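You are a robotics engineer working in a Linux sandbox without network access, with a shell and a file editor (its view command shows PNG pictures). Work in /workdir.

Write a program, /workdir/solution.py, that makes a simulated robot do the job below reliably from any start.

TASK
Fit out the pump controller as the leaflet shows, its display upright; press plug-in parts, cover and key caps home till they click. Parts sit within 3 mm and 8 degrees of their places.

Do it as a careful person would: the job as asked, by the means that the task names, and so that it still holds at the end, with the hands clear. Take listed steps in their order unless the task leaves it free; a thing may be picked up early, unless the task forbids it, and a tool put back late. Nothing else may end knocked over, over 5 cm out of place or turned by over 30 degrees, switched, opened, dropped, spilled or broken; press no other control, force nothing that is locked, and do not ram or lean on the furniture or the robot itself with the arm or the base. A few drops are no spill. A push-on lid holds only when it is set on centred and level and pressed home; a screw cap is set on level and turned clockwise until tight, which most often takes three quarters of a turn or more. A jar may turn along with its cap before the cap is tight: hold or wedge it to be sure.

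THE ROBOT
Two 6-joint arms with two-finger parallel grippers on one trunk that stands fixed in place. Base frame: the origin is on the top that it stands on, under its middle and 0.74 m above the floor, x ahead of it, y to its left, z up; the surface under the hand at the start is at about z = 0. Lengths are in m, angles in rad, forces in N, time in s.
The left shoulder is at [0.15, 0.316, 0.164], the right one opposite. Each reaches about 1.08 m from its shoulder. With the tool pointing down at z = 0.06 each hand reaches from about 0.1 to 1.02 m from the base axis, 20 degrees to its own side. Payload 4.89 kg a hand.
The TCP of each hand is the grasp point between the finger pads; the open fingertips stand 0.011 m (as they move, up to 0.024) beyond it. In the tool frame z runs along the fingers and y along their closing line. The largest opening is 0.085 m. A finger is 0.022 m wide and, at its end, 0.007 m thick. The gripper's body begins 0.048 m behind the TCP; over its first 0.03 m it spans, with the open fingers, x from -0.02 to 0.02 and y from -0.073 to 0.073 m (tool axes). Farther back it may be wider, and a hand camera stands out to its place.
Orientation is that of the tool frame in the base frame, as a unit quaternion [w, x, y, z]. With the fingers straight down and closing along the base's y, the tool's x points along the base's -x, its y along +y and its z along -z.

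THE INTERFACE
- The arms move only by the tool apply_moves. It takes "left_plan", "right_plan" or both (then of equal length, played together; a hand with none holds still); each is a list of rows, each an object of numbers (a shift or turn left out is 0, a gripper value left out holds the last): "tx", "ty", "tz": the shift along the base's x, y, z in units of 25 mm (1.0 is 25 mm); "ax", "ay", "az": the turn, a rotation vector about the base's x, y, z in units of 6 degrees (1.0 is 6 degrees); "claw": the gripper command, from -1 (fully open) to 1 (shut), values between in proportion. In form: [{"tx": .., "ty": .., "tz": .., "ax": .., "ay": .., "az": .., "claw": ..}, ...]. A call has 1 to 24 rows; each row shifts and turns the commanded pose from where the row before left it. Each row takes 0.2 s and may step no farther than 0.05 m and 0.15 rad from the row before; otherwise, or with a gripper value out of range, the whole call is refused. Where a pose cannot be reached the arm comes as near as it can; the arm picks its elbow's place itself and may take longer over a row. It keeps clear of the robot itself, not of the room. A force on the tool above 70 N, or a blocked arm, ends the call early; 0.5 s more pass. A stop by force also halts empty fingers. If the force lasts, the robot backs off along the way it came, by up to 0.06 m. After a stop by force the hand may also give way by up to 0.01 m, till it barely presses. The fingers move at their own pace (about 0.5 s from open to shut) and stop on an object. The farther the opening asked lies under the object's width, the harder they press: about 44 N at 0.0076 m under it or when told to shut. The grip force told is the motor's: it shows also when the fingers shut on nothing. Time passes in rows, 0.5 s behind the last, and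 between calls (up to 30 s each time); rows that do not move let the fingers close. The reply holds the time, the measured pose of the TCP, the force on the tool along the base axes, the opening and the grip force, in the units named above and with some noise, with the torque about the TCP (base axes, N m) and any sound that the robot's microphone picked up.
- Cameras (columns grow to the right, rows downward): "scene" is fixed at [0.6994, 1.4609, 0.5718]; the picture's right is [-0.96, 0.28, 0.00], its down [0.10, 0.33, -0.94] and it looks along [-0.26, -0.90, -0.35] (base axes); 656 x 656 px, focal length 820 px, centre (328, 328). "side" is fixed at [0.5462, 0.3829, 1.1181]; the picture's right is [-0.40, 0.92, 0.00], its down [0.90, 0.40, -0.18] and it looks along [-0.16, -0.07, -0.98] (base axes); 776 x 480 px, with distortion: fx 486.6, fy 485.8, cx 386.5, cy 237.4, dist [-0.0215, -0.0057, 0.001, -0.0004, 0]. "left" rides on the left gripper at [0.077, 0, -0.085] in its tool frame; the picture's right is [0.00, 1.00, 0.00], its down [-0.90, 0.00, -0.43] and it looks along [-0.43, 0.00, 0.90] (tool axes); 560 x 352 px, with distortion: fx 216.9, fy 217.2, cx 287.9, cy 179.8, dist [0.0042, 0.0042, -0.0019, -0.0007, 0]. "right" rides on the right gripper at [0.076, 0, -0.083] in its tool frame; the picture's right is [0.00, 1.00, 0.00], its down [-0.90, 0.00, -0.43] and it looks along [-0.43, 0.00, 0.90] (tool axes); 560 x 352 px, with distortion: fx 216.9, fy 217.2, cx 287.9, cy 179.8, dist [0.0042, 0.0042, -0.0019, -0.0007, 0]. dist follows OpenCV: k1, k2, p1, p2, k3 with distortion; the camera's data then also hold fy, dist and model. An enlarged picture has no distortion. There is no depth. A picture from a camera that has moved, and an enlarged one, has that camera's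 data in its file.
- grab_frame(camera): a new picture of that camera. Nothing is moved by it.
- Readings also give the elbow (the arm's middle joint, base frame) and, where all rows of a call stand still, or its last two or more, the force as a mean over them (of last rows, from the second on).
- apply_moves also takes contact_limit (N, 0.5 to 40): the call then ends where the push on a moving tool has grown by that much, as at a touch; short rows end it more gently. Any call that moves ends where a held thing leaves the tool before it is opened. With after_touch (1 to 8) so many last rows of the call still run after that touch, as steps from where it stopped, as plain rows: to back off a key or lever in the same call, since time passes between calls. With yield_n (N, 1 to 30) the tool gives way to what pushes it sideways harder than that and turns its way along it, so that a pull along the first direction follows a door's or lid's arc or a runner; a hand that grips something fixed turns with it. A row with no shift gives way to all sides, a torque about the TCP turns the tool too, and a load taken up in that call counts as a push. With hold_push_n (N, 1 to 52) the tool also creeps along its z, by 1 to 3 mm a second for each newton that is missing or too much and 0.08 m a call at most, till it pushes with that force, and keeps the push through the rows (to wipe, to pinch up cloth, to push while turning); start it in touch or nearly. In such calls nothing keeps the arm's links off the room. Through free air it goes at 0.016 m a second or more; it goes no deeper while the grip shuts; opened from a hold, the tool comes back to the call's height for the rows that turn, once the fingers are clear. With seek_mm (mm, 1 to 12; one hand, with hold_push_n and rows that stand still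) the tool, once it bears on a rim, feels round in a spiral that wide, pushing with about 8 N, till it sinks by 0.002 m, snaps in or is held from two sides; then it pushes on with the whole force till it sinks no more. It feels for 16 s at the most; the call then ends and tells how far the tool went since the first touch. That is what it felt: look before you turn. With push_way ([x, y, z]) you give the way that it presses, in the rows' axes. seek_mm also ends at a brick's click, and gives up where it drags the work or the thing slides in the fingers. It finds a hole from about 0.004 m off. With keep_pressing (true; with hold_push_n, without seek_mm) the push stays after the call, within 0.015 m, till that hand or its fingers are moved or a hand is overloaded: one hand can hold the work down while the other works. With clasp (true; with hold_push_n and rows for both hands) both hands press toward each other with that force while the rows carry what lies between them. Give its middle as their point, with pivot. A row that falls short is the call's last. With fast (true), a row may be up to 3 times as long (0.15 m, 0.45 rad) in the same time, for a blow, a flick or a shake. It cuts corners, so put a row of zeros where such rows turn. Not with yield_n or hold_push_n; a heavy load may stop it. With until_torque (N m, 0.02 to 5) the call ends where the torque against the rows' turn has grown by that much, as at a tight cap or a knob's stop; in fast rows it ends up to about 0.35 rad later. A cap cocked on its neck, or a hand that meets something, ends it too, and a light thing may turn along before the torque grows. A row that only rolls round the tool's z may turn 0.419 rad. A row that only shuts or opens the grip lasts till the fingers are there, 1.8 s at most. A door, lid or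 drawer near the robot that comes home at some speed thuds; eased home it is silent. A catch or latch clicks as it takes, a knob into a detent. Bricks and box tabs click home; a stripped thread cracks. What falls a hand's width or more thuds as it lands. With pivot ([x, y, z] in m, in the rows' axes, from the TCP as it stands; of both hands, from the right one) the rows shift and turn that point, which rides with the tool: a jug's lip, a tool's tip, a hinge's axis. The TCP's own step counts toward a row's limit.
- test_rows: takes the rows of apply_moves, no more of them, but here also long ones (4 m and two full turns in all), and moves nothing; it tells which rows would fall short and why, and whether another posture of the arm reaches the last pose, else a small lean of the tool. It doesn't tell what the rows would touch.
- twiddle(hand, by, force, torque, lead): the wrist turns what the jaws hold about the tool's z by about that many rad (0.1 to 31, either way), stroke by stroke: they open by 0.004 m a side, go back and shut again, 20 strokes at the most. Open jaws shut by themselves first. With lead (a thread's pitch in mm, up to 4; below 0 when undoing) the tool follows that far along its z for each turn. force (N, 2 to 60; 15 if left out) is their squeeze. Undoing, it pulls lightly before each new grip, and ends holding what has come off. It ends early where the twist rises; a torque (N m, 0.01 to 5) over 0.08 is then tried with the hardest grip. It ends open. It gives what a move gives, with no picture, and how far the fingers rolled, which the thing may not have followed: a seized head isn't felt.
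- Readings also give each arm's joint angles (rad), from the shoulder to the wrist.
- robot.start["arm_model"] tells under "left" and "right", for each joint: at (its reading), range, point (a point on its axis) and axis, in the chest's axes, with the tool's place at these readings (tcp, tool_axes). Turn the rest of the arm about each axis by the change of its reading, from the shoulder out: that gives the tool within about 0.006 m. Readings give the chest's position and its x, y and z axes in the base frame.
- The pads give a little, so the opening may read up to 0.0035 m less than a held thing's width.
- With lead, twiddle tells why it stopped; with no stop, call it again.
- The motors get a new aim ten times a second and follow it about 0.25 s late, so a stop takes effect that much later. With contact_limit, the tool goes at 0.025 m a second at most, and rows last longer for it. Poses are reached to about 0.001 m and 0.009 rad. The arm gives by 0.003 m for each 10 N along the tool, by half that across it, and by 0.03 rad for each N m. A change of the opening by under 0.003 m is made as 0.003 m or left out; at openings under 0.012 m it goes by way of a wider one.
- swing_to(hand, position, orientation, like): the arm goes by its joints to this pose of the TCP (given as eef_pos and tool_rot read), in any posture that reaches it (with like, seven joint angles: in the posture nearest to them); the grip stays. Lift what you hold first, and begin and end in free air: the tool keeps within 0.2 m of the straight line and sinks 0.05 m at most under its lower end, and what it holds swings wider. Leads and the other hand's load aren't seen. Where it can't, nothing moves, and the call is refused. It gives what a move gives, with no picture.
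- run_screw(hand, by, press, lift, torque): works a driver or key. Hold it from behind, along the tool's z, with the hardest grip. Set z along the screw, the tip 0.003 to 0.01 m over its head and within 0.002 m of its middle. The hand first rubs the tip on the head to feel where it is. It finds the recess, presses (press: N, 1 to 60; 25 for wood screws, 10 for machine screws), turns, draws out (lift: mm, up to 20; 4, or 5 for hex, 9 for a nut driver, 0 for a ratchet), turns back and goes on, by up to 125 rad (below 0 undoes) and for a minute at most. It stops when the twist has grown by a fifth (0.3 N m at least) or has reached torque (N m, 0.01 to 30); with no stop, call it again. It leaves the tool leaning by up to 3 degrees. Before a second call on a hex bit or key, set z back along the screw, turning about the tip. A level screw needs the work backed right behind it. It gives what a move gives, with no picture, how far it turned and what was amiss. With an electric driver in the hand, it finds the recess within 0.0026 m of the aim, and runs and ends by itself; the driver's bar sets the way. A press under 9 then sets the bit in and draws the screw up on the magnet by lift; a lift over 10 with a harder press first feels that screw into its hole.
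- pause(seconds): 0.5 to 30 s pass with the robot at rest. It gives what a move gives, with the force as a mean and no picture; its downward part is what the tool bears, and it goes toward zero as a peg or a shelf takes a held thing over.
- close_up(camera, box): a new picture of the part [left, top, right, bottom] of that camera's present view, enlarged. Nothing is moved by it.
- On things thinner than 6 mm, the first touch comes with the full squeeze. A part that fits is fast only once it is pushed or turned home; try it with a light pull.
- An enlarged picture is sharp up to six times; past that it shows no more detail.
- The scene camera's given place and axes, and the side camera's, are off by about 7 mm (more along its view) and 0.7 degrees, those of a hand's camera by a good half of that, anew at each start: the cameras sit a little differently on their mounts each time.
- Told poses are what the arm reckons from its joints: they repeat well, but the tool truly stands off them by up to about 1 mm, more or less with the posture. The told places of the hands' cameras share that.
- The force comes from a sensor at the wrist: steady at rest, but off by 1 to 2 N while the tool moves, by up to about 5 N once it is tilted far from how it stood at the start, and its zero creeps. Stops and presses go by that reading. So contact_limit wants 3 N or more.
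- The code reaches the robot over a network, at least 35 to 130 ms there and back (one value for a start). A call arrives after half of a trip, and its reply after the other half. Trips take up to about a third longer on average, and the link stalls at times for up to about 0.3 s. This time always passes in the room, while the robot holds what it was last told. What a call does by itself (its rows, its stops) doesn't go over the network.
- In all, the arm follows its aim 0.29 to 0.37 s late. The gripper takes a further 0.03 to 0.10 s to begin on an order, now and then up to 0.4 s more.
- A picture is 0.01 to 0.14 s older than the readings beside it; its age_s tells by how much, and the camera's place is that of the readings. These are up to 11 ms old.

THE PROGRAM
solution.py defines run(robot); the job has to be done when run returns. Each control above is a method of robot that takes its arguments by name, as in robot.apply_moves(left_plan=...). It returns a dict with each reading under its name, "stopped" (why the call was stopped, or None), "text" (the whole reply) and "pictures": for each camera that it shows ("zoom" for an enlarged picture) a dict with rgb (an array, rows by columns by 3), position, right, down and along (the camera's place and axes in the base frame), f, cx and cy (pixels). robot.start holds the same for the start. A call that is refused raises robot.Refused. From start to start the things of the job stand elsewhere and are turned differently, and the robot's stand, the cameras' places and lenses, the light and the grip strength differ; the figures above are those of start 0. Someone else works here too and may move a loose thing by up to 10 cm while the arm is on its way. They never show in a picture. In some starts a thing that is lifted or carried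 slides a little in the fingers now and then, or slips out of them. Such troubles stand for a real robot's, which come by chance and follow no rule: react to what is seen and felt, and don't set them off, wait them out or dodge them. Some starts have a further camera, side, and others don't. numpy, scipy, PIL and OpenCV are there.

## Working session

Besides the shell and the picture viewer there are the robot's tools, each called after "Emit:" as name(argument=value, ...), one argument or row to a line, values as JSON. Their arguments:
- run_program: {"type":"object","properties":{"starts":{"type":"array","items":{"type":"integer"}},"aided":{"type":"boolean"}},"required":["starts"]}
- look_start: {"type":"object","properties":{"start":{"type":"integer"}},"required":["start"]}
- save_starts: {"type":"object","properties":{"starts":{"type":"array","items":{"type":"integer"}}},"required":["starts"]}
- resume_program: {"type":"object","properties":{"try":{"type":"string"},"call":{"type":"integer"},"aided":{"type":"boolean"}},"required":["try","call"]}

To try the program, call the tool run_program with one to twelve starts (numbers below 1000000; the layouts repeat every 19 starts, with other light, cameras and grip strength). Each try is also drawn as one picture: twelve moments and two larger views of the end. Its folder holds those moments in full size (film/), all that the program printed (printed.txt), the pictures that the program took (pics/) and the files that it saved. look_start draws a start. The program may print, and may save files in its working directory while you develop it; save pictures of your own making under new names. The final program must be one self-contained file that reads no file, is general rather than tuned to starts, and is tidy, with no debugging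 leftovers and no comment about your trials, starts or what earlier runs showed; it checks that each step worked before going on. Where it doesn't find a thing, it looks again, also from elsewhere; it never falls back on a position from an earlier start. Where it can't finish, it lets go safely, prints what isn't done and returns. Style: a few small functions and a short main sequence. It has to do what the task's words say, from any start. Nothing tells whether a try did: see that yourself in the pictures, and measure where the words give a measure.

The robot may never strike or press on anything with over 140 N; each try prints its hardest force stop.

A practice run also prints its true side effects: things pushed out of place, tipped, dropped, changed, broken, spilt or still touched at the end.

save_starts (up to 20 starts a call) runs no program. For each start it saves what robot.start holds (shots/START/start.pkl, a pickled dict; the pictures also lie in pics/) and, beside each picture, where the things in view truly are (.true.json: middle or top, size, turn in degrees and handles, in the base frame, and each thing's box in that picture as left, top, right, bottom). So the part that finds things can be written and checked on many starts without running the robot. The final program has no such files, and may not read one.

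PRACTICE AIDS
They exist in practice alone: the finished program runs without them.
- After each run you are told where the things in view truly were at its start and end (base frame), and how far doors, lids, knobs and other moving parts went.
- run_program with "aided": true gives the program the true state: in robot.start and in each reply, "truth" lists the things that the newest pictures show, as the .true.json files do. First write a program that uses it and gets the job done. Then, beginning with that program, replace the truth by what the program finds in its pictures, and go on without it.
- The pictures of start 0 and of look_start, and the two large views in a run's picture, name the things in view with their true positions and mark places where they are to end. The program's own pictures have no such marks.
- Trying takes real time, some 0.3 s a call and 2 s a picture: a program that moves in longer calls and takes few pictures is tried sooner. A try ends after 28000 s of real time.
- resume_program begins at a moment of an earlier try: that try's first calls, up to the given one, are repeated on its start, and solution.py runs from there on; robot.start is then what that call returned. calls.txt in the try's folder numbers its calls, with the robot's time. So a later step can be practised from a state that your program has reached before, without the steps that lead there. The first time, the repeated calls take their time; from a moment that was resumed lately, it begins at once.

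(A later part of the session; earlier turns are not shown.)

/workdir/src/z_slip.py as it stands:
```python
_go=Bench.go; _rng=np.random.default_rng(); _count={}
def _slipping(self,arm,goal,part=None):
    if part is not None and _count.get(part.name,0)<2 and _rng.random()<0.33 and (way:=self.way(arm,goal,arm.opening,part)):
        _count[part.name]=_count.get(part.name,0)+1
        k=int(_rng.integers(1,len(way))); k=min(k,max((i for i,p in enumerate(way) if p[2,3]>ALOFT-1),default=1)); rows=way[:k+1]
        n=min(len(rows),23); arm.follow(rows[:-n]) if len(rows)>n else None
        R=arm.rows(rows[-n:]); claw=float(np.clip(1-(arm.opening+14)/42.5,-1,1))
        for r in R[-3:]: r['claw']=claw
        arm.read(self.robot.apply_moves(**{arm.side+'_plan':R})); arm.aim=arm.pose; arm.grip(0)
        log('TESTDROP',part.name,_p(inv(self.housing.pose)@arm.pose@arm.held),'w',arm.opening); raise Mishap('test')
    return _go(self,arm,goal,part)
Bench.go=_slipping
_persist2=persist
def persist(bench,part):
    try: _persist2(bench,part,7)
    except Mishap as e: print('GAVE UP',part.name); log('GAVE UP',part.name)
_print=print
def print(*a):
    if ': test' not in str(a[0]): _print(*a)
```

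```bash
cd /workdir && head -n -3 src/z_slip.py > /tmp/z && cp /tmp/z src/z_slip.py && cat src/z_dev.py && cat dev/smoke.py && cat src/f_job.py
```

```text
# ---- development hooks (not part of the final program)
import pickle as _pk, time as _time, traceback as _tb
_N=[0]; _T=[0]; _B=[None]; _CALLS=[0]
def log(*a):
    with open('log.txt','a') as f: print(f'[{_T[0]:.0f}|{_CALLS[0]}]',*a,file=f)
def _p(pose):
    if pose is None: return None
    up=pose[2,:3]; k=np.abs(up).argmax(); h=pose[:3,0] if k==2 else pose[:3,2]
    return f"({pose[0,3]:.1f},{pose[1,3]:.1f},{pose[2,3]:.1f}) {'+-'[int(up[k]<0)]}{'xyz'[k]} off={np.degrees(np.arccos(min(1,abs(up[k])))):.1f} yaw={np.degrees(np.arctan2(h[1],h[0])):.1f}"
def _d(a,b):
    m,s=step_between(a,b); return f"{m.round(1).tolist()} {s.round(1).tolist()}"
def draw(view,shape,pose,text):
    im=np.clip(view.rgb,0,255).astype(np.uint8).copy()
    if pose is not None:
        tol=0.4+0.8*view.pixel_size(place(pose,shape.middle)); pts,_,off=match_edges(view,shape,pose,2*tol)
        for (u,v),o in zip(view.pixels(pts),off): cv2.circle(im,(int(round(u)),int(round(v))),1,(255,0,255) if abs(o)<tol else (255,255,0),-1)
    _N[0]+=1; cv2.putText(im,f'{_N[0]} {text}',(4,20),0,0.6,(255,0,0),2); cv2.imwrite(f'd{_N[0]:04d}.jpg',im[...,::-1]); return f'#{_N[0]}'
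_V=[]
def _wrap(name,after,owner=None):
    f=getattr(owner,name) if owner else globals()[name]
    def g(*a,**k):
        pre=dict(t=_time.process_time(),held=[getattr(x,'held',None) for x in a if isinstance(x,Arm)],pose=[x.pose for x in a if isinstance(x,Part)],housing=_B[0] and _B[0].housing.pose,nv=len(_V))
        try: r=f(*a,**k)
        except Mishap as e:
            if not getattr(e,'told',0): e.told=1; log('MISHAP in',name,e)
            if name=='take': after(pre,None,*a,**k)
            raise
        after(pre,r,*a,**k); return r
    setattr(owner,name,g) if owner else globals().__setitem__(name,g)
def _look(pre,v,bench,arm,point=None,span=None):
    _B[0]=bench; _V.append(v)
    if len(_V)>8: _V[-9]=None
    if point is None: log('wide',draw(v,None,None,'wide'),arm.side,_p(arm.pose))
_wrap('look',_look,Bench)
def _dump(tag,views,**k):
    def one(v):
        return dict(rgb=cv2.imencode('.png',np.clip(v.rgb+.5,0,255).astype(np.uint8))[1],told=v.told,mount=v.camera.mount,mat=v.camera.mat,focal=v.focal,principal=v.principal,grain=v.grain,
                    blinds=[(np.column_stack([s.centres,s.halves,s.is_round]),p,next((t.name for t in _B[0].things if t.shape is s),None)) for s,p in v.blinds])
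    _pk.dump(dict(views=[one(v) for v in views],**k),open(f'v{_N[0]:04d}_{tag}.pkl','wb'))
_REC=[]
_wrap('recognise',lambda pre,r,view,thing,*a:_REC.append((r[1],thing,r[0])))
def _identify(pre,r,bench,arm,things,*a):
    R=sorted(_REC[-len(things):],key=lambda x:-x[0]); s,t,p=R[0]
    log('identify',draw(_V[-1],t.shape,p,f'{t.name} {s:.2f}'),'OK' if s>SURE else 'no',[(x[1].name,round(float(x[0]),2)) for x in R],_p(p),f"{_time.process_time()-pre['t']:.1f}s")
_wrap('identify',_identify)
def _locate(pre,r,bench,arm,part):
    V=[v for v in _V[pre['nv']:] if v]
    log('locate',part.name,arm.side,r,[draw(v,part.shape,part.pose,'locate '+part.name) for v in V],[round(float(likeness(v,part,part.pose)),2) for v in V],_p(part.pose),'moved',_d(pre['pose'][0],part.pose))
    _dump('locate',V,name=part.name,guess=pre['pose'][0],pose=part.pose)
_wrap('locate',_locate)
_wrap('calibrate',lambda pre,r,bench,arm:log('mount',arm.side,_d(np.eye(4),arm.camera.mount),'housing',_p(bench.housing.pose),[round(float(x[0]),2) for x in _REC[-8:]]))
def _take(pre,r,bench,arm,part,grip):
    if len(_V)>pre['nv']: log('take',part.name,arm.side,draw(_V[-1],part.shape,part.pose,'take '+part.name),f'a={agreement(_V[-1],part.shape,part.pose,0.15):.2f}','seen',_d(pre['pose'][0],part.pose),f'width {arm.opening:.1f}/{grip.width:.0f}/{grip.opening:.0f}','tool',_p(arm.pose),'held',None if arm.held is None else _d(inv(grip.hand),arm.held))
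_wrap('take',_take)
def _hold(pre,r,bench,arm,part):
    c=frame(part.shape.middle)
    log('hold',r,draw(_V[-1],part.shape,part.pose,'hold '+part.name),f'a={agreement(_V[-1],part.shape,part.pose,0.1):.2f}','slid',_d(pre['held'][0]@c,arm.held@c),f'w={arm.opening:.1f}')
    _dump('hold',_V[-1:],name=part.name,tool=arm.pose,held=pre['held'][0],now=arm.held,opening=arm.opening)
_wrap('check_hold',_hold)
_wrap('put_down',lambda pre,r,bench,arm,part,rest:log('put',part.name,_p(part.pose)))
_wrap('measure_housing',lambda pre,r,bench,arm:log('housing',draw(_V[-1],bench.landmark().shape,bench.landmark().pose,'housing'),_d(pre['housing'],bench.housing.pose)))
_wrap('standing_proud',lambda pre,r,bench,arm,part,seat:log('proud',draw(_V[-1],part.shape,part.pose,'seated '+part.name),r,f'a={agreement(_V[-1],part.shape,part.pose,0.1):.2f}',_dump('proud',_V[-1:],name=part.name,pose=part.pose,housing=bench.housing.pose) or ''))
_wrap('shove',lambda pre,r,bench,arm,part,plan:log('shove',part.name,arm.side,plan.goal[:2,3].round(),'tool',_p(arm.pose),'went',_d(pre['pose'][0],part.pose)))
for _n in ('seating_plan','carrying_plan','shoving_plan'): _wrap(_n,lambda pre,r,bench,arm,part,_n=_n:log(_n,part.name,arm.side,r is not None,f"{_time.process_time()-pre['t']:.1f}s") if r is None or _time.process_time()-pre['t']>2 else None)
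_R=[None]
_wrap('read',lambda pre,r,arm,reply:_R.__setitem__(0,reply),Arm)
def _send(pre,r,arm,rows,**o):
    if not rows: return
    R=_R[0]; _T[0]=R['t']
    if r or R.get('heard') or 'hold_push_n' in o:
        rel=''
        if arm.held is not None and _B[0]: rel='part in housing '+_p(inv(_B[0].housing.pose)@arm.pose@arm.held)
        log('  send',o,'stopped:',r and r[30:75],'heard:',R.get('heard'),'F',R[arm.side+'_ft_force'],rel,[v for k,v in R.items() if 'went' in k or 'seek' in k])
_wrap('send',_send,Arm)
_wrap('accepts',lambda pre,r,arm,poses:r or log('REFUSED',arm.side,_p(poses[-1])),Arm)
class _Counting:
    def __init__(s,r): s._r=r
    def __getattr__(s,n):
        f=getattr(s._r,n)
        if n not in ('apply_moves','close_up','test_rows','pause'): return f
        def g(**k): _CALLS[0]+=1; return f(**k)
        return g
_wrap('persist',lambda pre,r,bench,part,*a:(log('DONE',part.name,f'cpu {_time.process_time():.0f}'),_pk.dump(dict(poses={t.name:t.pose for t in bench.things},fitted=[p.name for p in bench.parts if p.is_fitted],cams=[(a.side,a.camera.mount,a.camera.mat) for a in bench.arms]),open(f'state{_CALLS[0]}.pkl','wb'))))
_wrap('survey',lambda pre,r,bench:(log('SURVEY missing',[t.name for t in bench.things if t.pose is None]),_pk.dump({t.name:t.pose for t in bench.things},open('poses.pkl','wb'))))
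_run=run
def run(robot):
    try: _run(_Counting(robot))
    except Exception: log(_tb.format_exc()); raise
    finally: print('end',_T[0],_CALLS[0],round(_time.process_time()))
# runs solution.py against a dumb fake robot for a few calls, to catch plain errors
import runpy,pickle,os,tempfile,numpy as np
from scipy.spatial.transform import Rotation as R
S=pickle.load(open('/workdir/shots/0/start.pkl','rb'))
class Stop(BaseException): pass
class F:
    start=S; n=0
    class Refused(Exception): pass
    st=dict(S,stopped=None)
    def test_rows(s,**k): return {}
    def apply_moves(s,**k):
        for side in ('left','right'):
            for r in k.get(side+'_plan',[]):
                s.st[side+'_eef_pos']=list(np.add(s.st[side+'_eef_pos'],[r[c]*.025 for c in('tx','ty','tz')]))
                w,x,y,z=s.st[side+'_tool_rot']; x,y,z,w=(R.from_rotvec([r[c]*6 for c in('ax','ay','az')],degrees=True)*R.from_quat([x,y,z,w])).as_quat(); s.st[side+'_tool_rot']=[w,x,y,z]
        return dict(s.st)
    def close_up(s,camera,box):
        s.n+=1
        if s.n>3: raise Stop
        return dict(pictures=dict(zoom=S['pictures'][camera]))
os.chdir(tempfile.mkdtemp())
try: runpy.run_path('/workdir/solution.py')['run'](F())
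except Stop: print('smoke ok')


# ---------------------------------------------------------------- choosing grips and places

BACK = 45  # how far behind its grip the hand stops for a last look
LIFT = 25
SHOVE = 45  # how far a part is pushed to get it out of a tight place
STEEPEST = 56  # how far the hand may lean
LEANS = (10, 0, -10, 20, -20, 28, -28, 35, -35, 44, -44)  # from halfway between a part's two upward ways

Grip = namedtuple("Grip", "hand width opening")  # hand: the tool's pose in the part's frame
Plan = namedtuple("Plan", "grip goal")  # goal: the part's seated pose in the housing, its rest on the bench, or a shift


def grip_at(tips, closing, pointing, width, gap):
    axes = np.column_stack([np.cross(closing, pointing), closing, pointing])
    return Grip(frame(tips - fingertip(width) * pointing, axes), width, width + gap)


def top_grips(part, pose, gap):
    """The grips by which the part is pressed in, if it stands on its foot."""
    return [grip_at(part.hold * Z, heading[:3, 0], -Z, part.jaw, gap) for heading in part.turns if pose[2, 2] > 0.7]


def side_grips(part, pose, rest, gap, aside):
    """The grips by which the part can be taken at that pose and put down in that rest, the least leaning first."""
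    shape, ups, rests = part.shape, np.array([pose[2, :3], rest[2, :3]]), (part.nearest_rest(pose), rest)
    across = [heading[:3, 1] for heading in part.turns[:len(part.turns) // 2]] if part.is_round else [Y, X]
    for lean, closing, side in product(LEANS, across + [Z], (1, -1)):
        width = shape.size[0] if part.is_round and closing[2] == 0 else shape.size @ np.abs(closing)
        down = -ups.sum(0) + closing * (ups.sum(0) @ closing)
        if np.abs(ups @ closing).max() > 0.15 or norm(down) < 1 or width + gap > OPEN:
            continue
        pointing = turn(side * closing, lean)[:3, :3] @ unit(down)
        tips = shape.middle + 5 * pointing + aside * np.cross(closing, pointing)
        for up, each in zip(ups, rests):
            tips = tips + up * max(2 + 11 * norm(np.cross(up, pointing)) - place(each, tips)[2], 0)
        grip = grip_at(tips, side * closing, pointing, width, gap)
        tools = rests @ grip.hand
        if all(-tool[2, 2] > np.cos(np.radians(STEEPEST)) and place(tool, CAMERA_BODY)[2] > 33 for tool in tools):
            yield grip


def onward_rests(part, pose):
    """The rests that are a quarter turn nearer to standing on its foot."""
    return part.rests[:1] if pose[2, 2] > -0.7 else part.lying


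def hand_room(bench, arm, part, tool, width, opening):
    """The least gap round the hand: open on its way in along the fingers, and shut to the width on its way up."""
    way_in = [tool @ shift(z=-distance) for distance in np.linspace(0, BACK, 4)]
    way_up = [shift(z=height) @ tool for height in (0, LIFT / 2, LIFT)]
    return min(arm.room(way_in, opening, bench.known(part)).min(), arm.room(way_up, width, bench.known(part)).min())


def choose(bench, arm, part, plans):
    """The first of the plans whose grip the arm can get to; untried grips with room to spare come first."""
    rated, barred = [], []
    for plan in plans:
        tool = part.pose @ plan.grip.hand
        tries = sum(is_near(tool, tried, 15, 25) for tried in part.tried)
        if tries < 2 and (room := hand_room(bench, arm, part, tool, plan.grip.width, plan.grip.opening)) > 0:
            rated.append((tries, -min(room // 1, 3), tool, plan))
    for *_, tool, plan in sorted(rated, key=itemgetter(0, 1)):
        if len(barred) < 10 and not any(is_near(tool, other, 15, 15) for other in barred):
            if all(bench.way(arm, goal, plan.grip.opening) for goal in (tool @ shift(z=-BACK), shift(z=LIFT) @ tool)):
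                return plan
            barred.append(tool)
    return None


def is_handy(bench, part, pose):
    """Whether the fitting arm could go on with the part if it lay at that pose, with room to spare."""
    arm = bench.arms[0]
    home = arm.stance(arm.bearing(bench.housing.centre()), 420, 200)
    grips = top_grips(part, pose, 25) or (
        grip for rest in onward_rests(part, pose) for grip in side_grips(part, pose, rest, 25, 0))
    for grip in grips:
        tool, room = pose @ grip.hand, partial(arm.room, opening=grip.opening, obstacles=bench.known(part))
        nearby = [frame(aside) @ tool for aside in ring(Z, 8, 4)]
        if (room(nearby).min() > 0 and hand_room(bench, arm, part, tool, grip.width, grip.opening) > 0
                and any(arm.crossings(home, tool @ shift(z=-BACK), room))):
            return True
    return False


def wrist_strain(arm, tool):
    """How far the last joint is from its middle, from 0 to 1."""
    return abs(arm.rolls(tool[None])[0]) / 180


def seating_plan(bench, arm, part):
    """A grip from above and the seated pose to go with it, with the most room for the fingers at the seat."""
    @cache
    def room_at_seat(heading):
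        tool = bench.housing.pose @ part.seat @ turn(Z, heading) @ top_grips(part, part.seat, 0)[0].hand
        return min(np.floor(hand_room(bench, arm, part, tool, part.jaw, part.jaw + 5)), 3) - wrist_strain(arm, tool)

    rated = []
    for grip in top_grips(part, part.pose, 12) + top_grips(part, part.pose, 5):
        rooms = [(room_at_seat(round(heading_of(twin @ grip.hand @ turn(Z, 90))) % 360), twin) for twin in part.twins]
        room, twin = max(rooms, key=itemgetter(0))
        if room > -2:
            cost = wrist_strain(arm, part.pose @ grip.hand) - room - grip.opening / 100
            rated.append((cost, Plan(grip, part.seat @ twin)))
    return choose(bench, arm, part, [plan for _, plan in sorted(rated, key=itemgetter(0))])


def carrying_plan(bench, arm, part):
    """A grip and the rest in which the part is put down with it; nearer to upright if that can be."""
    for rests in (onward_rests(part, part.pose), [part.nearest_rest(part.pose)], part.lying):
        plans = []
        for (gap, aside), rest in product([(12, 0), (5, 0), (5, 5), (5, -5), (5, 8), (5, -8)], rests):
            grips = top_grips(part, part.pose, gap) if rest[2, 2] > 0.9 and not aside else []
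            plans += [Plan(grip, rest) for grip in (*grips, *side_grips(part, part.pose, rest, gap, aside))]
        if plan := choose(bench, arm, part, plans):
            return plan
    return None


def shoves(bench, arm, part, heading):
    """The plans by which the shut fingertips can push the part along that heading."""
    ahead = frame(part.centre()) @ turn(Z, heading)
    rear, _, bottom = place(inv(ahead) @ part.pose, part.shape.skin(4)).min(0)
    push = frame(SHOVE * ahead[:3, 0])
    for lean, roll, aside in product((0, 15, -15, 30, -30), (0, 90, 180, 270), (0, 0.4, -0.4, 0.8, -0.8)):
        hand = turn(Z, roll) @ turn(Y, lean) @ DOWN @ shift(z=-fingertip(0))
        skin = place(hand, gripper_skin(0))
        floor = skin[:, 2].min() - 3
        front = skin[skin[:, 2] < floor - 2 * bottom, 0].max()
        tool = ahead @ shift(rear - front - 3, aside * (11 if roll % 180 else 7), bottom - floor) @ hand
        if arm.room(line(tool, push @ tool, 12), 0, bench.known(part)).min() > 0:
            yield Plan(Grip(inv(part.pose) @ tool, 0, 0), push)


def shoving_plan(bench, arm, part):
    """A push that takes the part into more room and against nothing."""
    skin, gaps = place(part.pose, part.shape.skin(4)), {}
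    for heading in range(0, 360, 15):
        moved = skin + np.outer(np.arange(0, 3 * SHOVE, SHOVE / 9), turn(Z, heading)[:3, 0])[:, None]
        gaps[heading] = np.min([thing.distance(moved) for thing in bench.known(part)], axis=(0, 2))
    usable = [heading for heading, gap in gaps.items() if gap[:10].min() > min(gap[0], 1) - 1.5]
    for heading in sorted(usable, key=lambda heading: -np.minimum(np.maximum.accumulate(gaps[heading]), 25).sum()):
        if plan := choose(bench, arm, part, shoves(bench, arm, part, heading)):
            return plan
    return None


def free_spots(bench, arm, part):
    """Places on bare mat within the fitting arm's reach; the roomiest, nearest and not beyond the housing first."""
    centre, here = bench.housing.centre() * (1, 1, 0), part.centre() * (1, 1, 0)
    spots = np.array([spot for radius in range(130, 400, 30) for spot in ring(centre, radius, 36)])
    gaps = np.min([thing.distance(spots + 5 * Z) for thing in bench.obstacles(arm, part)], axis=0)
    gaps -= norm(part.shape.size) / 2
    reach = norm((spots - bench.arms[0].base)[:, :2], axis=1)
    is_beyond = bench.housing.distance(np.linspace(here, spots, 15) + 15 * Z).min(0) < 0
    costs = norm(spots - centre, axis=1) + norm(spots - here, axis=1) / 2 - 3 * np.minimum(gaps, 60) + 150 * is_beyond
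    costs += np.random.default_rng().uniform(0, 30, len(spots))  # so that a second try goes elsewhere
    usable = (gaps > 20) & (reach > 330) & (reach < 720) & (spots[:, 0] > 100)
    for snag in bench.snags:
        usable &= norm((spots - snag)[:, :2], axis=1) > 90
    return spots[usable][np.argsort(costs[usable])][:60]


def free_places(bench, arm, part, rest):
    """Poses in that rest at which the held part can be put down and taken further."""
    for spot in free_spots(bench, arm, part):
        poses = [frame(spot) @ turn(Z, heading) @ rest for heading in range(0, 360, 30)]
        for pose in sorted(poses, key=lambda pose: wrist_strain(arm, pose @ inv(arm.held))):
            tool = shift(z=2) @ pose @ inv(arm.held)
            if hand_room(bench, arm, part, tool, arm.opening, arm.opening + 30) > 0 and is_handy(bench, part, pose):
                yield pose


# ---------------------------------------------------------------- handling parts

def last_look(bench, arm, part):
    """Correct the part's pose from where the hand is, unless it is hidden from there."""
    view = bench.look(arm, part.centre(), part.span)
    if view.share_in_view(part.shape, part.pose) > 0.4:
        seen = fit([view], part.shape, part.pose, MEASURED, 3)
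        part.pose = oriented([view], part, seen)
        if part.pose is not seen or agreement(view, part.shape, seen, 0.15) < 0.6:
            raise Mishap("it does not lie as expected")


def reach_for(bench, arm, part, grip):
    """Stop just behind the grip for a last look, then feel the fingers into place."""
    if not bench.go(arm, part.pose @ grip.hand @ shift(z=-BACK)):
        raise Mishap("there is no clear way to it")
    arm.grip(grip.opening)
    last_look(bench, arm, part)
    tool = part.pose @ grip.hand
    part.tried.append(tool)
    arm.follow([tool @ shift(z=10 - BACK)])
    if arm.feel(tool, 5):
        raise Mishap("the fingers met something")


def shove(bench, arm, part, plan):
    """Push the part gently along the bench."""
    reach_for(bench, arm, part, plan.grip)
    start = arm.aim
    arm.feel(plan.goal @ start, 6)
    part.pose = arm.pose @ inv(start) @ part.pose
    arm.follow([line(arm.pose, start, 5)[0], arm.pose @ shift(z=-BACK)])


def take(bench, arm, part, grip):
    """Close the fingers on the part and lift it."""
    reach_for(bench, arm, part, grip)
    arm.grip(0)
    if abs(arm.opening - grip.width) > 3.5:
        arm.grip(grip.opening)
        raise Mishap("the fingers missed it")
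    arm.part, arm.held = part, inv(arm.pose) @ part.pose
    arm.held[1, 3] -= place(arm.held, part.shape.middle)[1]
    arm.follow([shift(z=LIFT) @ arm.pose])


def check_hold(bench, arm, part):
    """See how far the part has sunk or swung in the fingers; tells whether it was seen there."""
    if arm.opening < EMPTY:
        raise Mishap("it has slipped out")
    view = bench.look(arm, place(arm.pose @ arm.held, part.shape.middle), part.span)
    part.pose, tips, found = arm.pose @ arm.held, arm.pose @ shift(z=fingertip(arm.opening) - 4), []
    for sunk, swung in product((0, 5, -5, -10), (0, 12, -12)):
        guess = shift(z=-sunk) @ tips @ turn(Y, swung) @ inv(tips) @ part.pose
        pose = fit([view], part.shape, guess, HELD * (1, 1, 1, 1 if swung else 0.03, 1, 1), 3, view.pose[:3, :3])
        drift = norm(place(pose, part.shape.middle) - place(guess, part.shape.middle))
        doubt = 0.02 * drift + 0.06 * bool(sunk) + 0.1 * bool(swung)
        found.append((pose, agreement(view, part.shape, pose, 0.1) - doubt))
    pose, score = max(found, key=score_of)
    if score > 0.6:
        part.pose, arm.held = pose, inv(arm.pose) @ pose
    return score > 0.6


def let_go(arm, part, gap):
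    """Open the fingers by the gap and draw the hand back."""
    part.pose, arm.held = arm.pose @ arm.held, None
    arm.grip(arm.opening + gap)
    arm.follow([arm.pose @ shift(z=-BACK)])


def put_down(bench, arm, part, rest):
    """Set the held part down by feel on a free place, or else where it was taken."""
    for pose in chain(islice(free_places(bench, arm, part, rest), 40), [part.tried[-1] @ arm.held]):
        if bench.go(arm, shift(z=LIFT) @ pose @ inv(arm.held), part):
            break
    else:
        raise Mishap("there is no room to put it down")
    check_hold(bench, arm, part)
    tool = pose @ inv(arm.held)
    arm.follow([shift(z=LIFT - 5) @ tool])
    if arm.feel(shift(z=9) @ tool, 4) or not arm.feel(shift(z=-14) @ tool, 3, pace=1):
        raise Mishap("it did not come down on the mat")
    let_go(arm, part, 12)


def measure_housing(bench, arm):
    """Bring the housing's pose up to date, since it has play in its jig."""
    mark = bench.landmark()
    view = bench.look(arm, mark.centre(), 170)
    bench.put_housing(fit([view], mark.shape, mark.pose, STEADY, 2) @ inv(mark.seat))


def entry_height(bench, part, seat):
    """How far over its seat the part is clear of the housing and all that is in it."""
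    skin = place(bench.housing.pose @ seat, part.shape.skin(part.shape.size.max() / 15))
    return next(rise for rise in range(100)
                if min(thing.distance(skin + rise * Z).min() for thing in bench.known(part)) > 0.5)


def standing_proud(bench, arm, part, seat):
    """How far the picture shows the part over its seat; None if it is not in its socket."""
    measure_housing(bench, arm)
    part.pose = bench.housing.pose @ seat
    view = bench.look(arm, part.centre(), part.span)
    poses = [fit([view], part.shape, shift(z=rise) @ part.pose, IN_SOCKET, 2) for rise in (0, 4, 8)]
    pose = max(poses, key=lambda pose: agreement(view, part.shape, pose, 0.1))
    return pose[2, 3] - seat[2, 3] if agreement(view, part.shape, pose, 0.1) > 0.6 else None


def line_up(bench, arm, part, seat):
    """Bring the held part to just over the mouth of its seat; gives the tool's pose for the part seated."""
    entry = entry_height(bench, part, seat)
    if not bench.go(arm, shift(z=entry + 14) @ bench.housing.pose @ seat @ inv(arm.held), part):
        raise Mishap("there is no clear way to its seat")
    is_seen = check_hold(bench, arm, part)
    if not is_seen or arm.held[2, 2] > -0.99 or fingertip(arm.opening) - place(arm.held, part.shape.high * Z)[2] < 3:
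        raise Mishap("it has slid in the fingers")
    measure_housing(bench, arm)
    tool = bench.housing.pose @ seat @ inv(arm.held)
    for rise in (6, 2):
        arm.follow([shift(z=entry + rise) @ tool])
    return tool


def push_in(bench, arm, part, seat):
    """Feel the held part into its seat and press; tells whether it clicked."""
    for _ in range(3):
        arm.feel(line_up(bench, arm, part, seat), 5, pace=2)
        if arm.heard_click or arm.press(33 if part.clicks else 10, seek_mm=3):
            return True
        if check_hold(bench, arm, part) and part.pose[2, 3] < seat[2, 3] + 2:
            return False
        arm.follow([shift(z=LIFT) @ arm.pose])
    raise Mishap("it does not go into its seat")


def press_on_top(bench, arm, part):
    """Press the part down with the shut fingertips."""
    arm.grip(0)
    top = frame(place(part.pose, part.shape.high * Z) + fingertip(0) * Z, arm.pose[:3, :3])
    arm.follow([shift(z=10) @ top])
    arm.feel(shift(z=-4) @ top, 5, pace=2)
    arm.press(45)
    arm.follow([shift(z=20) @ top])


def press_in(bench, arm, part, seat):
    """Press the held part home, let go, and see that it sits there."""
    has_clicked = push_in(bench, arm, part, seat)
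    let_go(arm, part, 5)
    if part.clicks and not has_clicked:
        press_on_top(bench, arm, part)
    proud = standing_proud(bench, arm, part, seat)
    if not has_clicked and (proud is None or proud > 2):
        raise Mishap("it is not home")
    part.is_fitted = True


# ---------------------------------------------------------------- the job

def find(bench, part):
    """Measure where the part is; if it is not where it was, search near there, then everywhere with both hands."""
    fitter, centre = bench.arms[0], bench.housing.centre()
    last = centre if part.pose is None else part.centre()
    make_way(bench, fitter)
    if part.pose is not None and locate(bench, fitter, part):
        return
    alike = [other for other in bench.parts if not other.is_fitted and set(other.colours) & set(part.colours)]
    for arm, things, spot, stops in [(fitter, [part], last, 4)] + [(arm, alike, centre, 16) for arm in bench.arms]:
        for thing in things:
            thing.pose = None
        make_way(bench, arm)
        look_for(bench, arm, things, spot, stops, anywhere=True)
        if part.pose is not None:
            return make_way(bench, fitter)
    raise Mishap("it is nowhere to be seen")


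def carry(bench, arm, part, plan):
    take(bench, arm, part, plan.grip)
    put_down(bench, arm, part, plan.goal)


def move_over(bench, part):
    """Put the part on a free place, upright if that can be, or push it into more room; tells whether a hand could."""
    for (planner, action), arm in product([(carrying_plan, carry), (shoving_plan, shove)], bench.arms):
        make_way(bench, arm)
        if (arm is bench.arms[0] or locate(bench, arm, part)) and (plan := planner(bench, arm, part)):
            action(bench, arm, part, plan)
            return True
    return False


def move_neighbour(bench, part):
    """Take away a loose part that hems this one in."""
    loose = [other for other in bench.known(part) if other in bench.parts and not other.is_fitted]
    for gap, other in sorted(((other.distance(part.centre()[None])[0], other) for other in loose), key=itemgetter(0)):
        if gap < 60:
            find(bench, other)
            if move_over(bench, other):
                return
    raise Mishap("neither hand can get at it")


def free_hands(bench):
    """After a mishap: back off, and put down what is still held."""
    for arm in bench.arms:
        if arm.held is not None and arm.opening < EMPTY:
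            arm.part.pose, arm.held = arm.pose @ arm.held, None
        if arm.held is None and arm.pose[2, 3] < 130:
            arm.follow([arm.pose @ shift(z=-BACK)])
        elif arm.held is not None:
            bench.snags.append(arm.pose[:3, 3])
            arm.follow([shift(z=LIFT) @ arm.pose])
            check_hold(bench, arm, arm.part)
            put_down(bench, arm, arm.part, arm.part.nearest_rest(arm.part.pose))
    make_way(bench, bench.arms[0])


def fit_part(bench, part):
    """Turn or move the part until it can be taken from above, then press it in."""
    arm = bench.arms[0]
    for _ in range(6):
        find(bench, part)
        if plan := seating_plan(bench, arm, part):
            take(bench, arm, part, plan.grip)
            return press_in(bench, arm, part, plan.goal)
        if not move_over(bench, part):
            move_neighbour(bench, part)
    raise Mishap("it cannot be taken from above")


def persist(bench, part, tries=10):
    """Fit the part, beginning afresh after each mishap, and looking round again when they keep coming."""
    for count in range(tries):
        try:
            if count:
                free_hands(bench)
            if bench.snags or count % 3 == 2:
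                find_parts(bench, bench.arms[0])
            return fit_part(bench, part)
        except Mishap as mishap:
            print(f"Trouble with the {part.name}: {mishap}.")
    free_hands(bench)
    raise Mishap(f"the {part.name} could not be fitted")


def withdraw(bench):
    """Let go of whatever is still held and take both hands clear."""
    for arm in bench.arms:
        with suppress(Mishap):
            if arm.held is not None:
                arm.feel(shift(z=-arm.pose[2, 3]) @ arm.pose, 4)
                arm.grip(arm.opening + 12)
            arm.follow([raised(arm.pose, 150)])


def run(robot):
    bench = Bench(robot)
    try:
        survey(bench)
        for part in bench.parts:
            persist(bench, part)
    except (Mishap, robot.Refused) as trouble:
        print(f"Stopped: {trouble}. Not done: {', '.join(part.name for part in bench.parts if not part.is_fitted)}.")
    withdraw(bench)
```

```bash
cd /workdir && cat src/a_geometry.py src/b_things.py
```

```text
"""Fit out the pump controller: plug-in parts, cover and key caps, in the leaflet's order.

The hand cameras find every thing by matching a model of its edges. A part that lies on its side is
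taken with a leaning hand and stood on its foot, then taken from above and pressed into its seat.
Lengths are in mm, angles in degrees, poses are 4 x 4 matrices in the robot's base frame.
"""
from collections import namedtuple
from contextlib import suppress
from functools import cache, partial
from itertools import chain, islice, pairwise, product
from operator import itemgetter

import cv2
import numpy as np
from numpy.linalg import inv, norm
from scipy.linalg import block_diag
from scipy.optimize import least_squares
from scipy.spatial.distance import cdist
from scipy.spatial.transform import Rotation

# ---------------------------------------------------------------- geometry

X, Y, Z = np.eye(3)


def unit(vectors):
    return vectors / np.maximum(norm(vectors, axis=-1, keepdims=True), 1e-9)


def frame(origin=(0, 0, 0), axes=np.eye(3)):
    pose = np.eye(4)
    pose[:3, :3], pose[:3, 3] = axes, origin
    return pose


def shift(x=0, y=0, z=0):
    return frame((x, y, z))


def turn(axis, degrees=1):
    return frame(axes=Rotation.from_rotvec(np.radians(degrees) * np.asarray(axis)).as_matrix())


def place(pose, points):
    return points @ pose[:3, :3].T + pose[:3, 3]


def step_between(a, b):
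    """The shift and the rotation vector that lead from pose a to pose b."""
    return b[:3, 3] - a[:3, 3], Rotation.from_matrix(b[:3, :3] @ a[:3, :3].T).as_rotvec(degrees=True)


def stepped(pose, move, spin):
    return frame(pose[:3, 3] + move, turn(spin)[:3, :3] @ pose[:3, :3])


def is_near(a, b, millimetres, degrees):
    move, spin = step_between(a, b)
    return norm(move) < millimetres and norm(spin) < degrees


def heading_of(pose):
    return np.degrees(np.arctan2(pose[1, 0], pose[0, 0]))


def levelled(pose):
    """The pose upright on the bench, with its place and heading kept."""
    return shift(*pose[:2, 3]) @ turn(Z, heading_of(pose))


def raised(pose, height):
    """The pose, lifted to that height if it is lower."""
    return shift(z=max(height - pose[2, 3], 0)) @ pose


def line(a, b, millimetres=40, degrees=7):
    """Poses along the straight way from a to b, without a."""
    move, spin = step_between(a, b)
    count = int(max(norm(move) / millimetres, norm(spin) / degrees)) + 1
    return [stepped(a, move * k / count, spin * k / count) for k in range(1, count + 1)]


def ring(centre, radius, count):
    """Points on a level circle."""
    return [centre + radius * turn(Z, 360 * k / count)[:3, 0] for k in range(count)]


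def block(x, y, width, depth, bottom, top, is_round=False):
    """A solid of a Shape: its centre, its half sizes, and whether it is a rod."""
    return [x, y, (bottom + top) / 2, width / 2, depth / 2, (top - bottom) / 2, is_round]


def rod(x, y, diameter, bottom, top):
    return block(x, y, diameter, diameter, bottom, top, True)


def drum(diameter, length, chamfer=1.2):
    """The solids of a rod with chamfered ends."""
    return [rod(0, 0, diameter, chamfer, length - chamfer), rod(0, 0, diameter - 2 * chamfer, 0, length)]


def segment(a, b, pitch):
    """Samples of a straight edge, each a point and a direction."""
    count = max(2, round(norm(b - a) / pitch))
    share = (np.arange(count)[:, None] + 0.8) / (count + 0.6)
    return np.hstack([a + (b - a) * share, np.tile(unit(b - a), (count, 1))])


def outline(centre, a, b, pitch):
    """Samples of the rectangle whose half sides are the vectors a and b."""
    corners = np.array([a + b, b - a, -a - b, a - b]) + centre
    return np.vstack([segment(corners[k - 1], corners[k], pitch) for k in range(4)])


def rectangle(x, y, width, depth, z, pitch=4):
    return outline((x, y, z), X * width / 2, Y * depth / 2, pitch)


def circle(x, y, diameter, z, pitch=3):
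    angles = np.linspace(0, 2 * np.pi, max(8, round(np.pi * diameter / pitch)), endpoint=False)[:, None]
    outward = X * np.cos(angles) + Y * np.sin(angles)
    return np.hstack([outward * diameter / 2 + (x, y, z), np.cross(Z, outward)])


def rims(solid, pitch):
    """Samples of all the edges of a block or rod."""
    x, y, z, a, b, c, is_round = solid
    if is_round:
        return np.vstack([circle(x, y, 2 * a, z + side * c, pitch) for side in (-1, 1)])
    corners = [np.array([x + i * a, y + j * b, z]) for i, j in product((-1, 1), repeat=2)]
    return np.vstack([rectangle(x, y, 2 * a, 2 * b, z + side * c, pitch) for side in (-1, 1)]
                     + [segment(corner - c * Z, corner + c * Z, pitch) for corner in corners])


def beyond_box(offset, half):
    """Signed distance to a box of these half sizes, from the unsigned offsets to its centre."""
    return norm(np.maximum(offset - half, 0), axis=-1) + np.minimum((offset - half).max(-1), 0)


class Shape:
    """Upright blocks and rods, and the edges by which a camera knows them."""

    def __init__(self, solids, edges=(), pitch=None):
        table = np.array(solids, float)
        self.centres, self.halves, self.is_round = table[:, :3], table[:, 3:6], table[:, 6] > 0
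        self.low, self.high = (self.centres - self.halves).min(0), (self.centres + self.halves).max(0)
        self.middle, self.size, self.pitch = (self.low + self.high) / 2, self.high - self.low, pitch
        self.edges = np.vstack([np.empty((0, 6)), *edges, *(rims(solid, pitch) for solid in table if pitch)])

    def distance(self, points):
        """How far the points lie outside the shape; negative inside."""
        found = beyond_box(np.abs(points - self.middle), self.size / 2)
        near = found < 30
        offset = np.abs(points[near][:, None] - self.centres)
        offset[..., 0] = np.where(self.is_round, np.hypot(offset[..., 0], offset[..., 1]), offset[..., 0])
        offset[..., 1] *= ~self.is_round
        found[near] = beyond_box(offset, self.halves).min(-1)
        return found

    def hides(self, points, eye, margin=-0.15):
        """Whether the shape lies between each point and the eye."""
        start, way, halves = points[:, None] - self.centres, (eye - points)[:, None] + 1e-9, self.halves + margin
        near, far = np.sort([(-halves - start) / way, (halves - start) / way], axis=0)
        a, b = (way[..., :2] ** 2).sum(-1), (start[..., :2] * way[..., :2]).sum(-1)
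        root = np.sqrt(np.maximum(b * b - a * ((start[..., :2] ** 2).sum(-1) - halves[:, 0] ** 2), 0))
        enter = np.maximum(near.max(-1), np.where(self.is_round, (-b - root) / a, 0))
        leave = np.minimum(far.min(-1), np.where(self.is_round, (-b + root) / a, 1))
        return (np.maximum(enter, 0) < np.minimum(leave, 1)).any(1)

    def edges_from(self, eye):
        """The edge samples that show from the eye, the flanks of the rods included."""
        found = [self.edges]
        for centre, half in zip(self.centres[self.is_round], self.halves[self.is_round]) if self.pitch else ():
            across = unit(np.cross(Z, eye - centre)) * half[0]
            found += [segment(flank - half[2] * Z, flank + half[2] * Z, self.pitch)
                      for flank in (centre - across, centre + across)]
        found = np.vstack(found)
        return found[~self.hides(found[:, :3], eye)]

    def skin(self, spacing):
        """Points spread over the surface of each solid."""
        found = []
        for centre, half, is_round in zip(self.centres, self.halves, self.is_round):
            cube = np.array(list(product(*(np.linspace(-1, 1, int(2 * size / spacing) + 2) for size in half))))
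            cube = cube[np.abs(cube).max(1) == 1]
            if is_round:
                cube[:, :2] /= np.maximum(norm(cube[:, :2], axis=1, keepdims=True), 1)
            found.append(centre + half * cube)
        return np.vstack(found)


# ---------------------------------------------------------------- the things of the job

STUB = 9  # length of the end that goes into a socket
BOARD = 21  # height of a seated foot over the bench
KEYS = {"black": 75, "white": 57, "yellow": 39, "red": 21}  # x of the key stems
KEY_ROW = -34
TINTS = {"mat": (-0.19, 0.09), "grey": (-0.04, 0.02), "red": (0.6, 0), "orange": (0.5, -0.5), "yellow": (0.08, -0.7),
         "green": (-0.55, -0.35), "blue": (-0.42, 0.5), "purple": (0.2, 0.45)}  # log of red and blue over green

# What tells a part from its half-turned twin: light and dark points of one face, and that face's normal.
Sign = namedtuple("Sign", "light dark normal half_turn")


class Thing:
    """Anything on the bench. Its frame stands in the middle of its foot, z up; pose is None until it is seen."""

    def __init__(self, name, shape, colours=(), pose=None):
        self.name, self.shape, self.colours, self.pose = name, shape, colours, pose
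        self.rests, self.seat, self.sign, self.pockets = [np.eye(4)], np.eye(4), None, []
        self.span = 1.8 * shape.size.max() + 30  # height of a picture that shows it well
        self.headings = np.arange(0, 360, 5 if self.span > 200 else 7.5)  # those at which it is looked for

    def distance(self, points):
        return self.shape.distance(place(inv(self.pose), points))

    def centre(self):
        return place(self.pose, self.shape.middle)


class Part(Thing):
    """A thing to be fitted.

    seat: its pose in the housing. hold: how far over its foot the fingertips reach when it is pressed in.
    jaw: its width there. rests: how it may lie, the upright way first.
    turns: the headings from which it can be taken from above. twins: those that leave it the same.
    """

    def __init__(self, name, shape, colours, seat, hold, jaw, sign=None, is_round=False):
        super().__init__(name, shape, colours)
        self.seat, self.hold, self.jaw, self.sign = seat, hold, jaw, sign
        self.is_round, self.clicks, self.is_fitted = is_round, True, False
        self.tried = []  # the tool's poses at which it has been reached for
        self.rests = [self.resting(up) for up in ((Z, X, -Z) if is_round else (Z, X, -X, Y, -Y, -Z))]
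        self.turns = [turn(Z, heading) for heading in range(0, 360, 15 if is_round else 180)]
        self.twins = self.turns if is_round or not sign else self.turns[:1]

    @property
    def lying(self):
        return [rest @ twin for rest in self.rests[1:-1] for twin in self.twins]

    def resting(self, up):
        """Its pose on the bench, over the origin, with that axis of its own upward."""
        side = np.roll(np.abs(up), 1)
        pose = frame(axes=[side, np.cross(up, side), up])
        return shift(*(Z * (self.shape.size @ np.abs(up)) / 2 - place(pose, self.shape.middle))) @ pose

    def nearest_rest(self, pose):
        rests = [rest @ twin for rest in self.rests for twin in self.twins]
        return max(rests, key=lambda rest: rest[2, :3] @ pose[2, :3])


def half_turn(axis, about):
    return frame(about) @ turn(axis, 180) @ frame(-np.asarray(about))


def plug_in(name, colour, size, stub, seat, marks=()):
    """A body on a stub; marks (y, z, width, height) are the label or the wire holes on its broad faces."""
    thick, wide, long = size
    edges = [outline((side * thick / 2, y, z), Y * w / 2, Z * h / 2, 2) for side in (-1, 1) for y, z, w, h in marks]
    shape = Shape([block(0, 0, *stub, 0, STUB), block(0, 0, thick, wide, STUB, long)], edges, pitch=2)
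    return Part(name, shape, [colour], shift(*seat[:2], BOARD) @ turn(Z, seat[2]), 15.5, thick)


def terminal_plug(colour, poles, stub, y):
    holes = [(5.2 * k - 2.6 * (poles - 1), 16.4, 3.3, 5.1) for k in range(poles)]
    return plug_in(f"{colour} plug", colour, (14, 5 * poles + 4, 29), stub, (-68, y, 0), holes)


def capacitor():
    shape = Shape(drum(28, 55), [circle(0, 0, 21.7, 55), circle(0, 0, 28, 40), circle(0, 0, 28, 45.6)], pitch=3)
    sign = Sign(circle(0, 0, 24, 55)[:, :3], circle(0, 0, 10, 55)[:, :3], Z, half_turn(X, shape.middle))
    part = Part("capacitor", shape, ["grey", "black"], shift(z=BOARD), 38, 28, sign, is_round=True)
    part.clicks = False  # it stands loose in its ring
    return part


def display():
    shape = Shape([block(0, 0, 8, 24, 0, STUB), block(0, 0, 30, 50, STUB, 33)],
                  [rectangle(3.35, 0, 17.7, 44, 33, 2)], pitch=3)
    row = np.array([(0, y, 33) for y in (-20, -18, -16, 16, 18, 20)])
    sign = Sign(row + 6.8 * X, row - 6.8 * X, Z, half_turn(Z, shape.middle))
    return Part("display", shape, ["black"], shift(52, 24, BOARD) @ turn(Z, 90), 19, 30, sign)


def cover():
    marks = [(52, 24, 45, 25), (-54, 0, 51, 33.3), (48, -48, 71.5, 11), (0, 0, 176, 116)]
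    edges = [rectangle(*mark, 32) for mark in marks] + [circle(x, KEY_ROW, 13.8, 32) for x in KEYS.values()]
    shape = Shape([block(0, 0, 176, 116, 0, 32), rod(0, 0, 40, 32, 53)], edges + [circle(0, 0, 40, 52)])
    part = Part("cover", shape, ["grey"], shift(z=28), 36, 40, is_round=True)
    part.rests = part.twins = [np.eye(4)]
    return part


def key_cap(colour):
    shape = Shape(drum(12, 26), pitch=2)
    sign = Sign(circle(0, 0, 8.2, 0)[:, :3], circle(0, 0, 1.5, 0)[:, :3], -Z, half_turn(X, shape.middle))
    seat = shift(KEYS[colour], KEY_ROW, 44)
    return Part(f"{colour} key cap", shape, [colour.replace("white", "grey")], seat, 19.5, 12, sign, is_round=True)


def parts_in_order():
    return [
        terminal_plug("grey", 2, (7, 11), -31),
        terminal_plug("orange", 3, (8, 15), 0),
        terminal_plug("green", 4, (8, 20), 33),
        plug_in("blue relay", "blue", (13, 21, 27), (7, 17), (-35, -31, 0), [(0, 18, 16.4, 8.5)]),
        plug_in("flow module", "purple", (12, 16, 27), (5, 12), (-35, 0, 0), [(0, 18, 11.4, 8.6)]),
        plug_in("black relay", "black", (14, 29, 33), (9, 24), (-35, 31, 0), [(0, 21.3, 24.6, 14.4)]),
        plug_in("yellow fuse", "yellow", (12, 18, 25), (5, 14), (-2, -39, 90)),
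        plug_in("red fuse", "red", (12, 22, 25), (5, 18), (0, 39, 90)),
        capacitor(),
        display(),
        cover(),
        *(key_cap(colour) for colour in KEYS),
    ]


def housing():
    """The housing in its jig; x points away from the cable glands, y toward the leaflet."""
    sockets = [(-68, 33, 13.6, 25.6), (-68, 0, 13.6, 20.6), (-68, -31, 12.6, 16.6), (-35, 31, 14.6, 29.6),
               (-35, 0, 10.6, 17.6), (-35, -31, 12.6, 22.6), (0, 39, 23.6, 10.6), (-2, -39, 19.6, 10.6),
               (52, 24, 29.6, 13.6)]
    solids = [block(0, 0, 206.4, 146.2, 0, 8), block(0, 0, 176, 116, 0, 20), block(0, 0, 200, 30, 0, 16),
              block(0, 0, 30, 140, 0, 16), rod(0, 0, 35, 20, 31.7)]
    for side in (-1, 1):
        solids += [block(side * 85.5, 0, 5, 116, 0, 30), block(0, side * 55.5, 176, 5, 0, 30),
                   block(side * 84.4, 0, 2.7, 111.5, 30, 34), block(0, side * 54.4, 171.5, 2.7, 30, 34),
                   block(-95.5, side * 29, 15, 16, 8, 26)]
    solids += [block(*socket, 20, 30) for socket in sockets] + [rod(x, KEY_ROW, 4.4, 20, 52) for x in KEYS.values()]
    edges = [rectangle(*socket, 30) for socket in sockets] + [circle(0, 0, 35, 31.7), circle(0, 0, 28.6, 30.7)]
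    return Thing("housing", Shape(solids, edges + [rectangle(0, 0, 206.4, 146.2, 8, 8)]), [*TINTS][1:] + ["black"])


def holder(colour, size, pockets):
    """A tray for the parts; each pocket is x, y, width and depth."""
    edges = [rectangle(0, 0, *size, 14, 6)] + [rectangle(*pocket, 14, 6) for pocket in pockets]
    thing = Thing(f"{colour} holder", Shape([block(0, 0, *size, 0, 14)], edges), [colour])
    thing.pockets = [(np.array([x, y, 4]), np.sort(mouth)) for x, y, *mouth in pockets]
    return thing


def leaflet():
    """Its frame lies in the leaning front board."""
    panels = [(x, z, 49, 42.7) for x in (-150.6, -50.2, 50.2, 150.6) for z in (140, 228)]
    panels += [(-100.4, 52.5, 99, 42.2), (100.4, 52.5, 99, 42.2), (104, 46.5, 53, 34.5), (0, 151.5, 210, 151.5)]
    edges = [outline(x * X + z * Z, a * X, b * Z, 15) for x, z, a, b in panels]
    thing = Thing("leaflet", Shape([block(0, 50, 420, 100, 0, 303)], edges), ["grey"])
    thing.rests = [shift(y=-73) @ turn(X, -29)]
    return thing


def furnishings():
    plug_in_pockets = [(-48, 48, 9.3, 21.4), (0, 48, 9.3, 16.4), (48, 48, 8.3, 12.4), (-48, -6, 10.3, 25.4),
                       (0, -6, 6.3, 13.4), (48, -6, 8.3, 18.4), (-30, -56, 19.4, 6.6), (30, -56, 15.4, 6.6)]
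    other_pockets = [(-38, 24, 25.6, 9.8), (44, 24, 29.8, 29.8)] + [(x, -26, 14, 14) for x in (-66, -22, 22, 66)]
    return [leaflet(), holder("black", (144, 152), plug_in_pockets), holder("grey", (172, 100), other_pockets)]


BACK_WALL = Shape([block(0, 500, 3000, 200, -100, 900)])  # in the housing's frame
ARM_BASE = Shape([rod(0, 0, 160, 0, 250)])
MAST = Shape([rod(0, 0, 100, 0, 60), block(0, 0, 140, 60, 60, 105), rod(-76, 0, 76, 90, 110),
              block(-35, 0, 50, 36, 60, 1000)])  # the robot's own, between its arms
```

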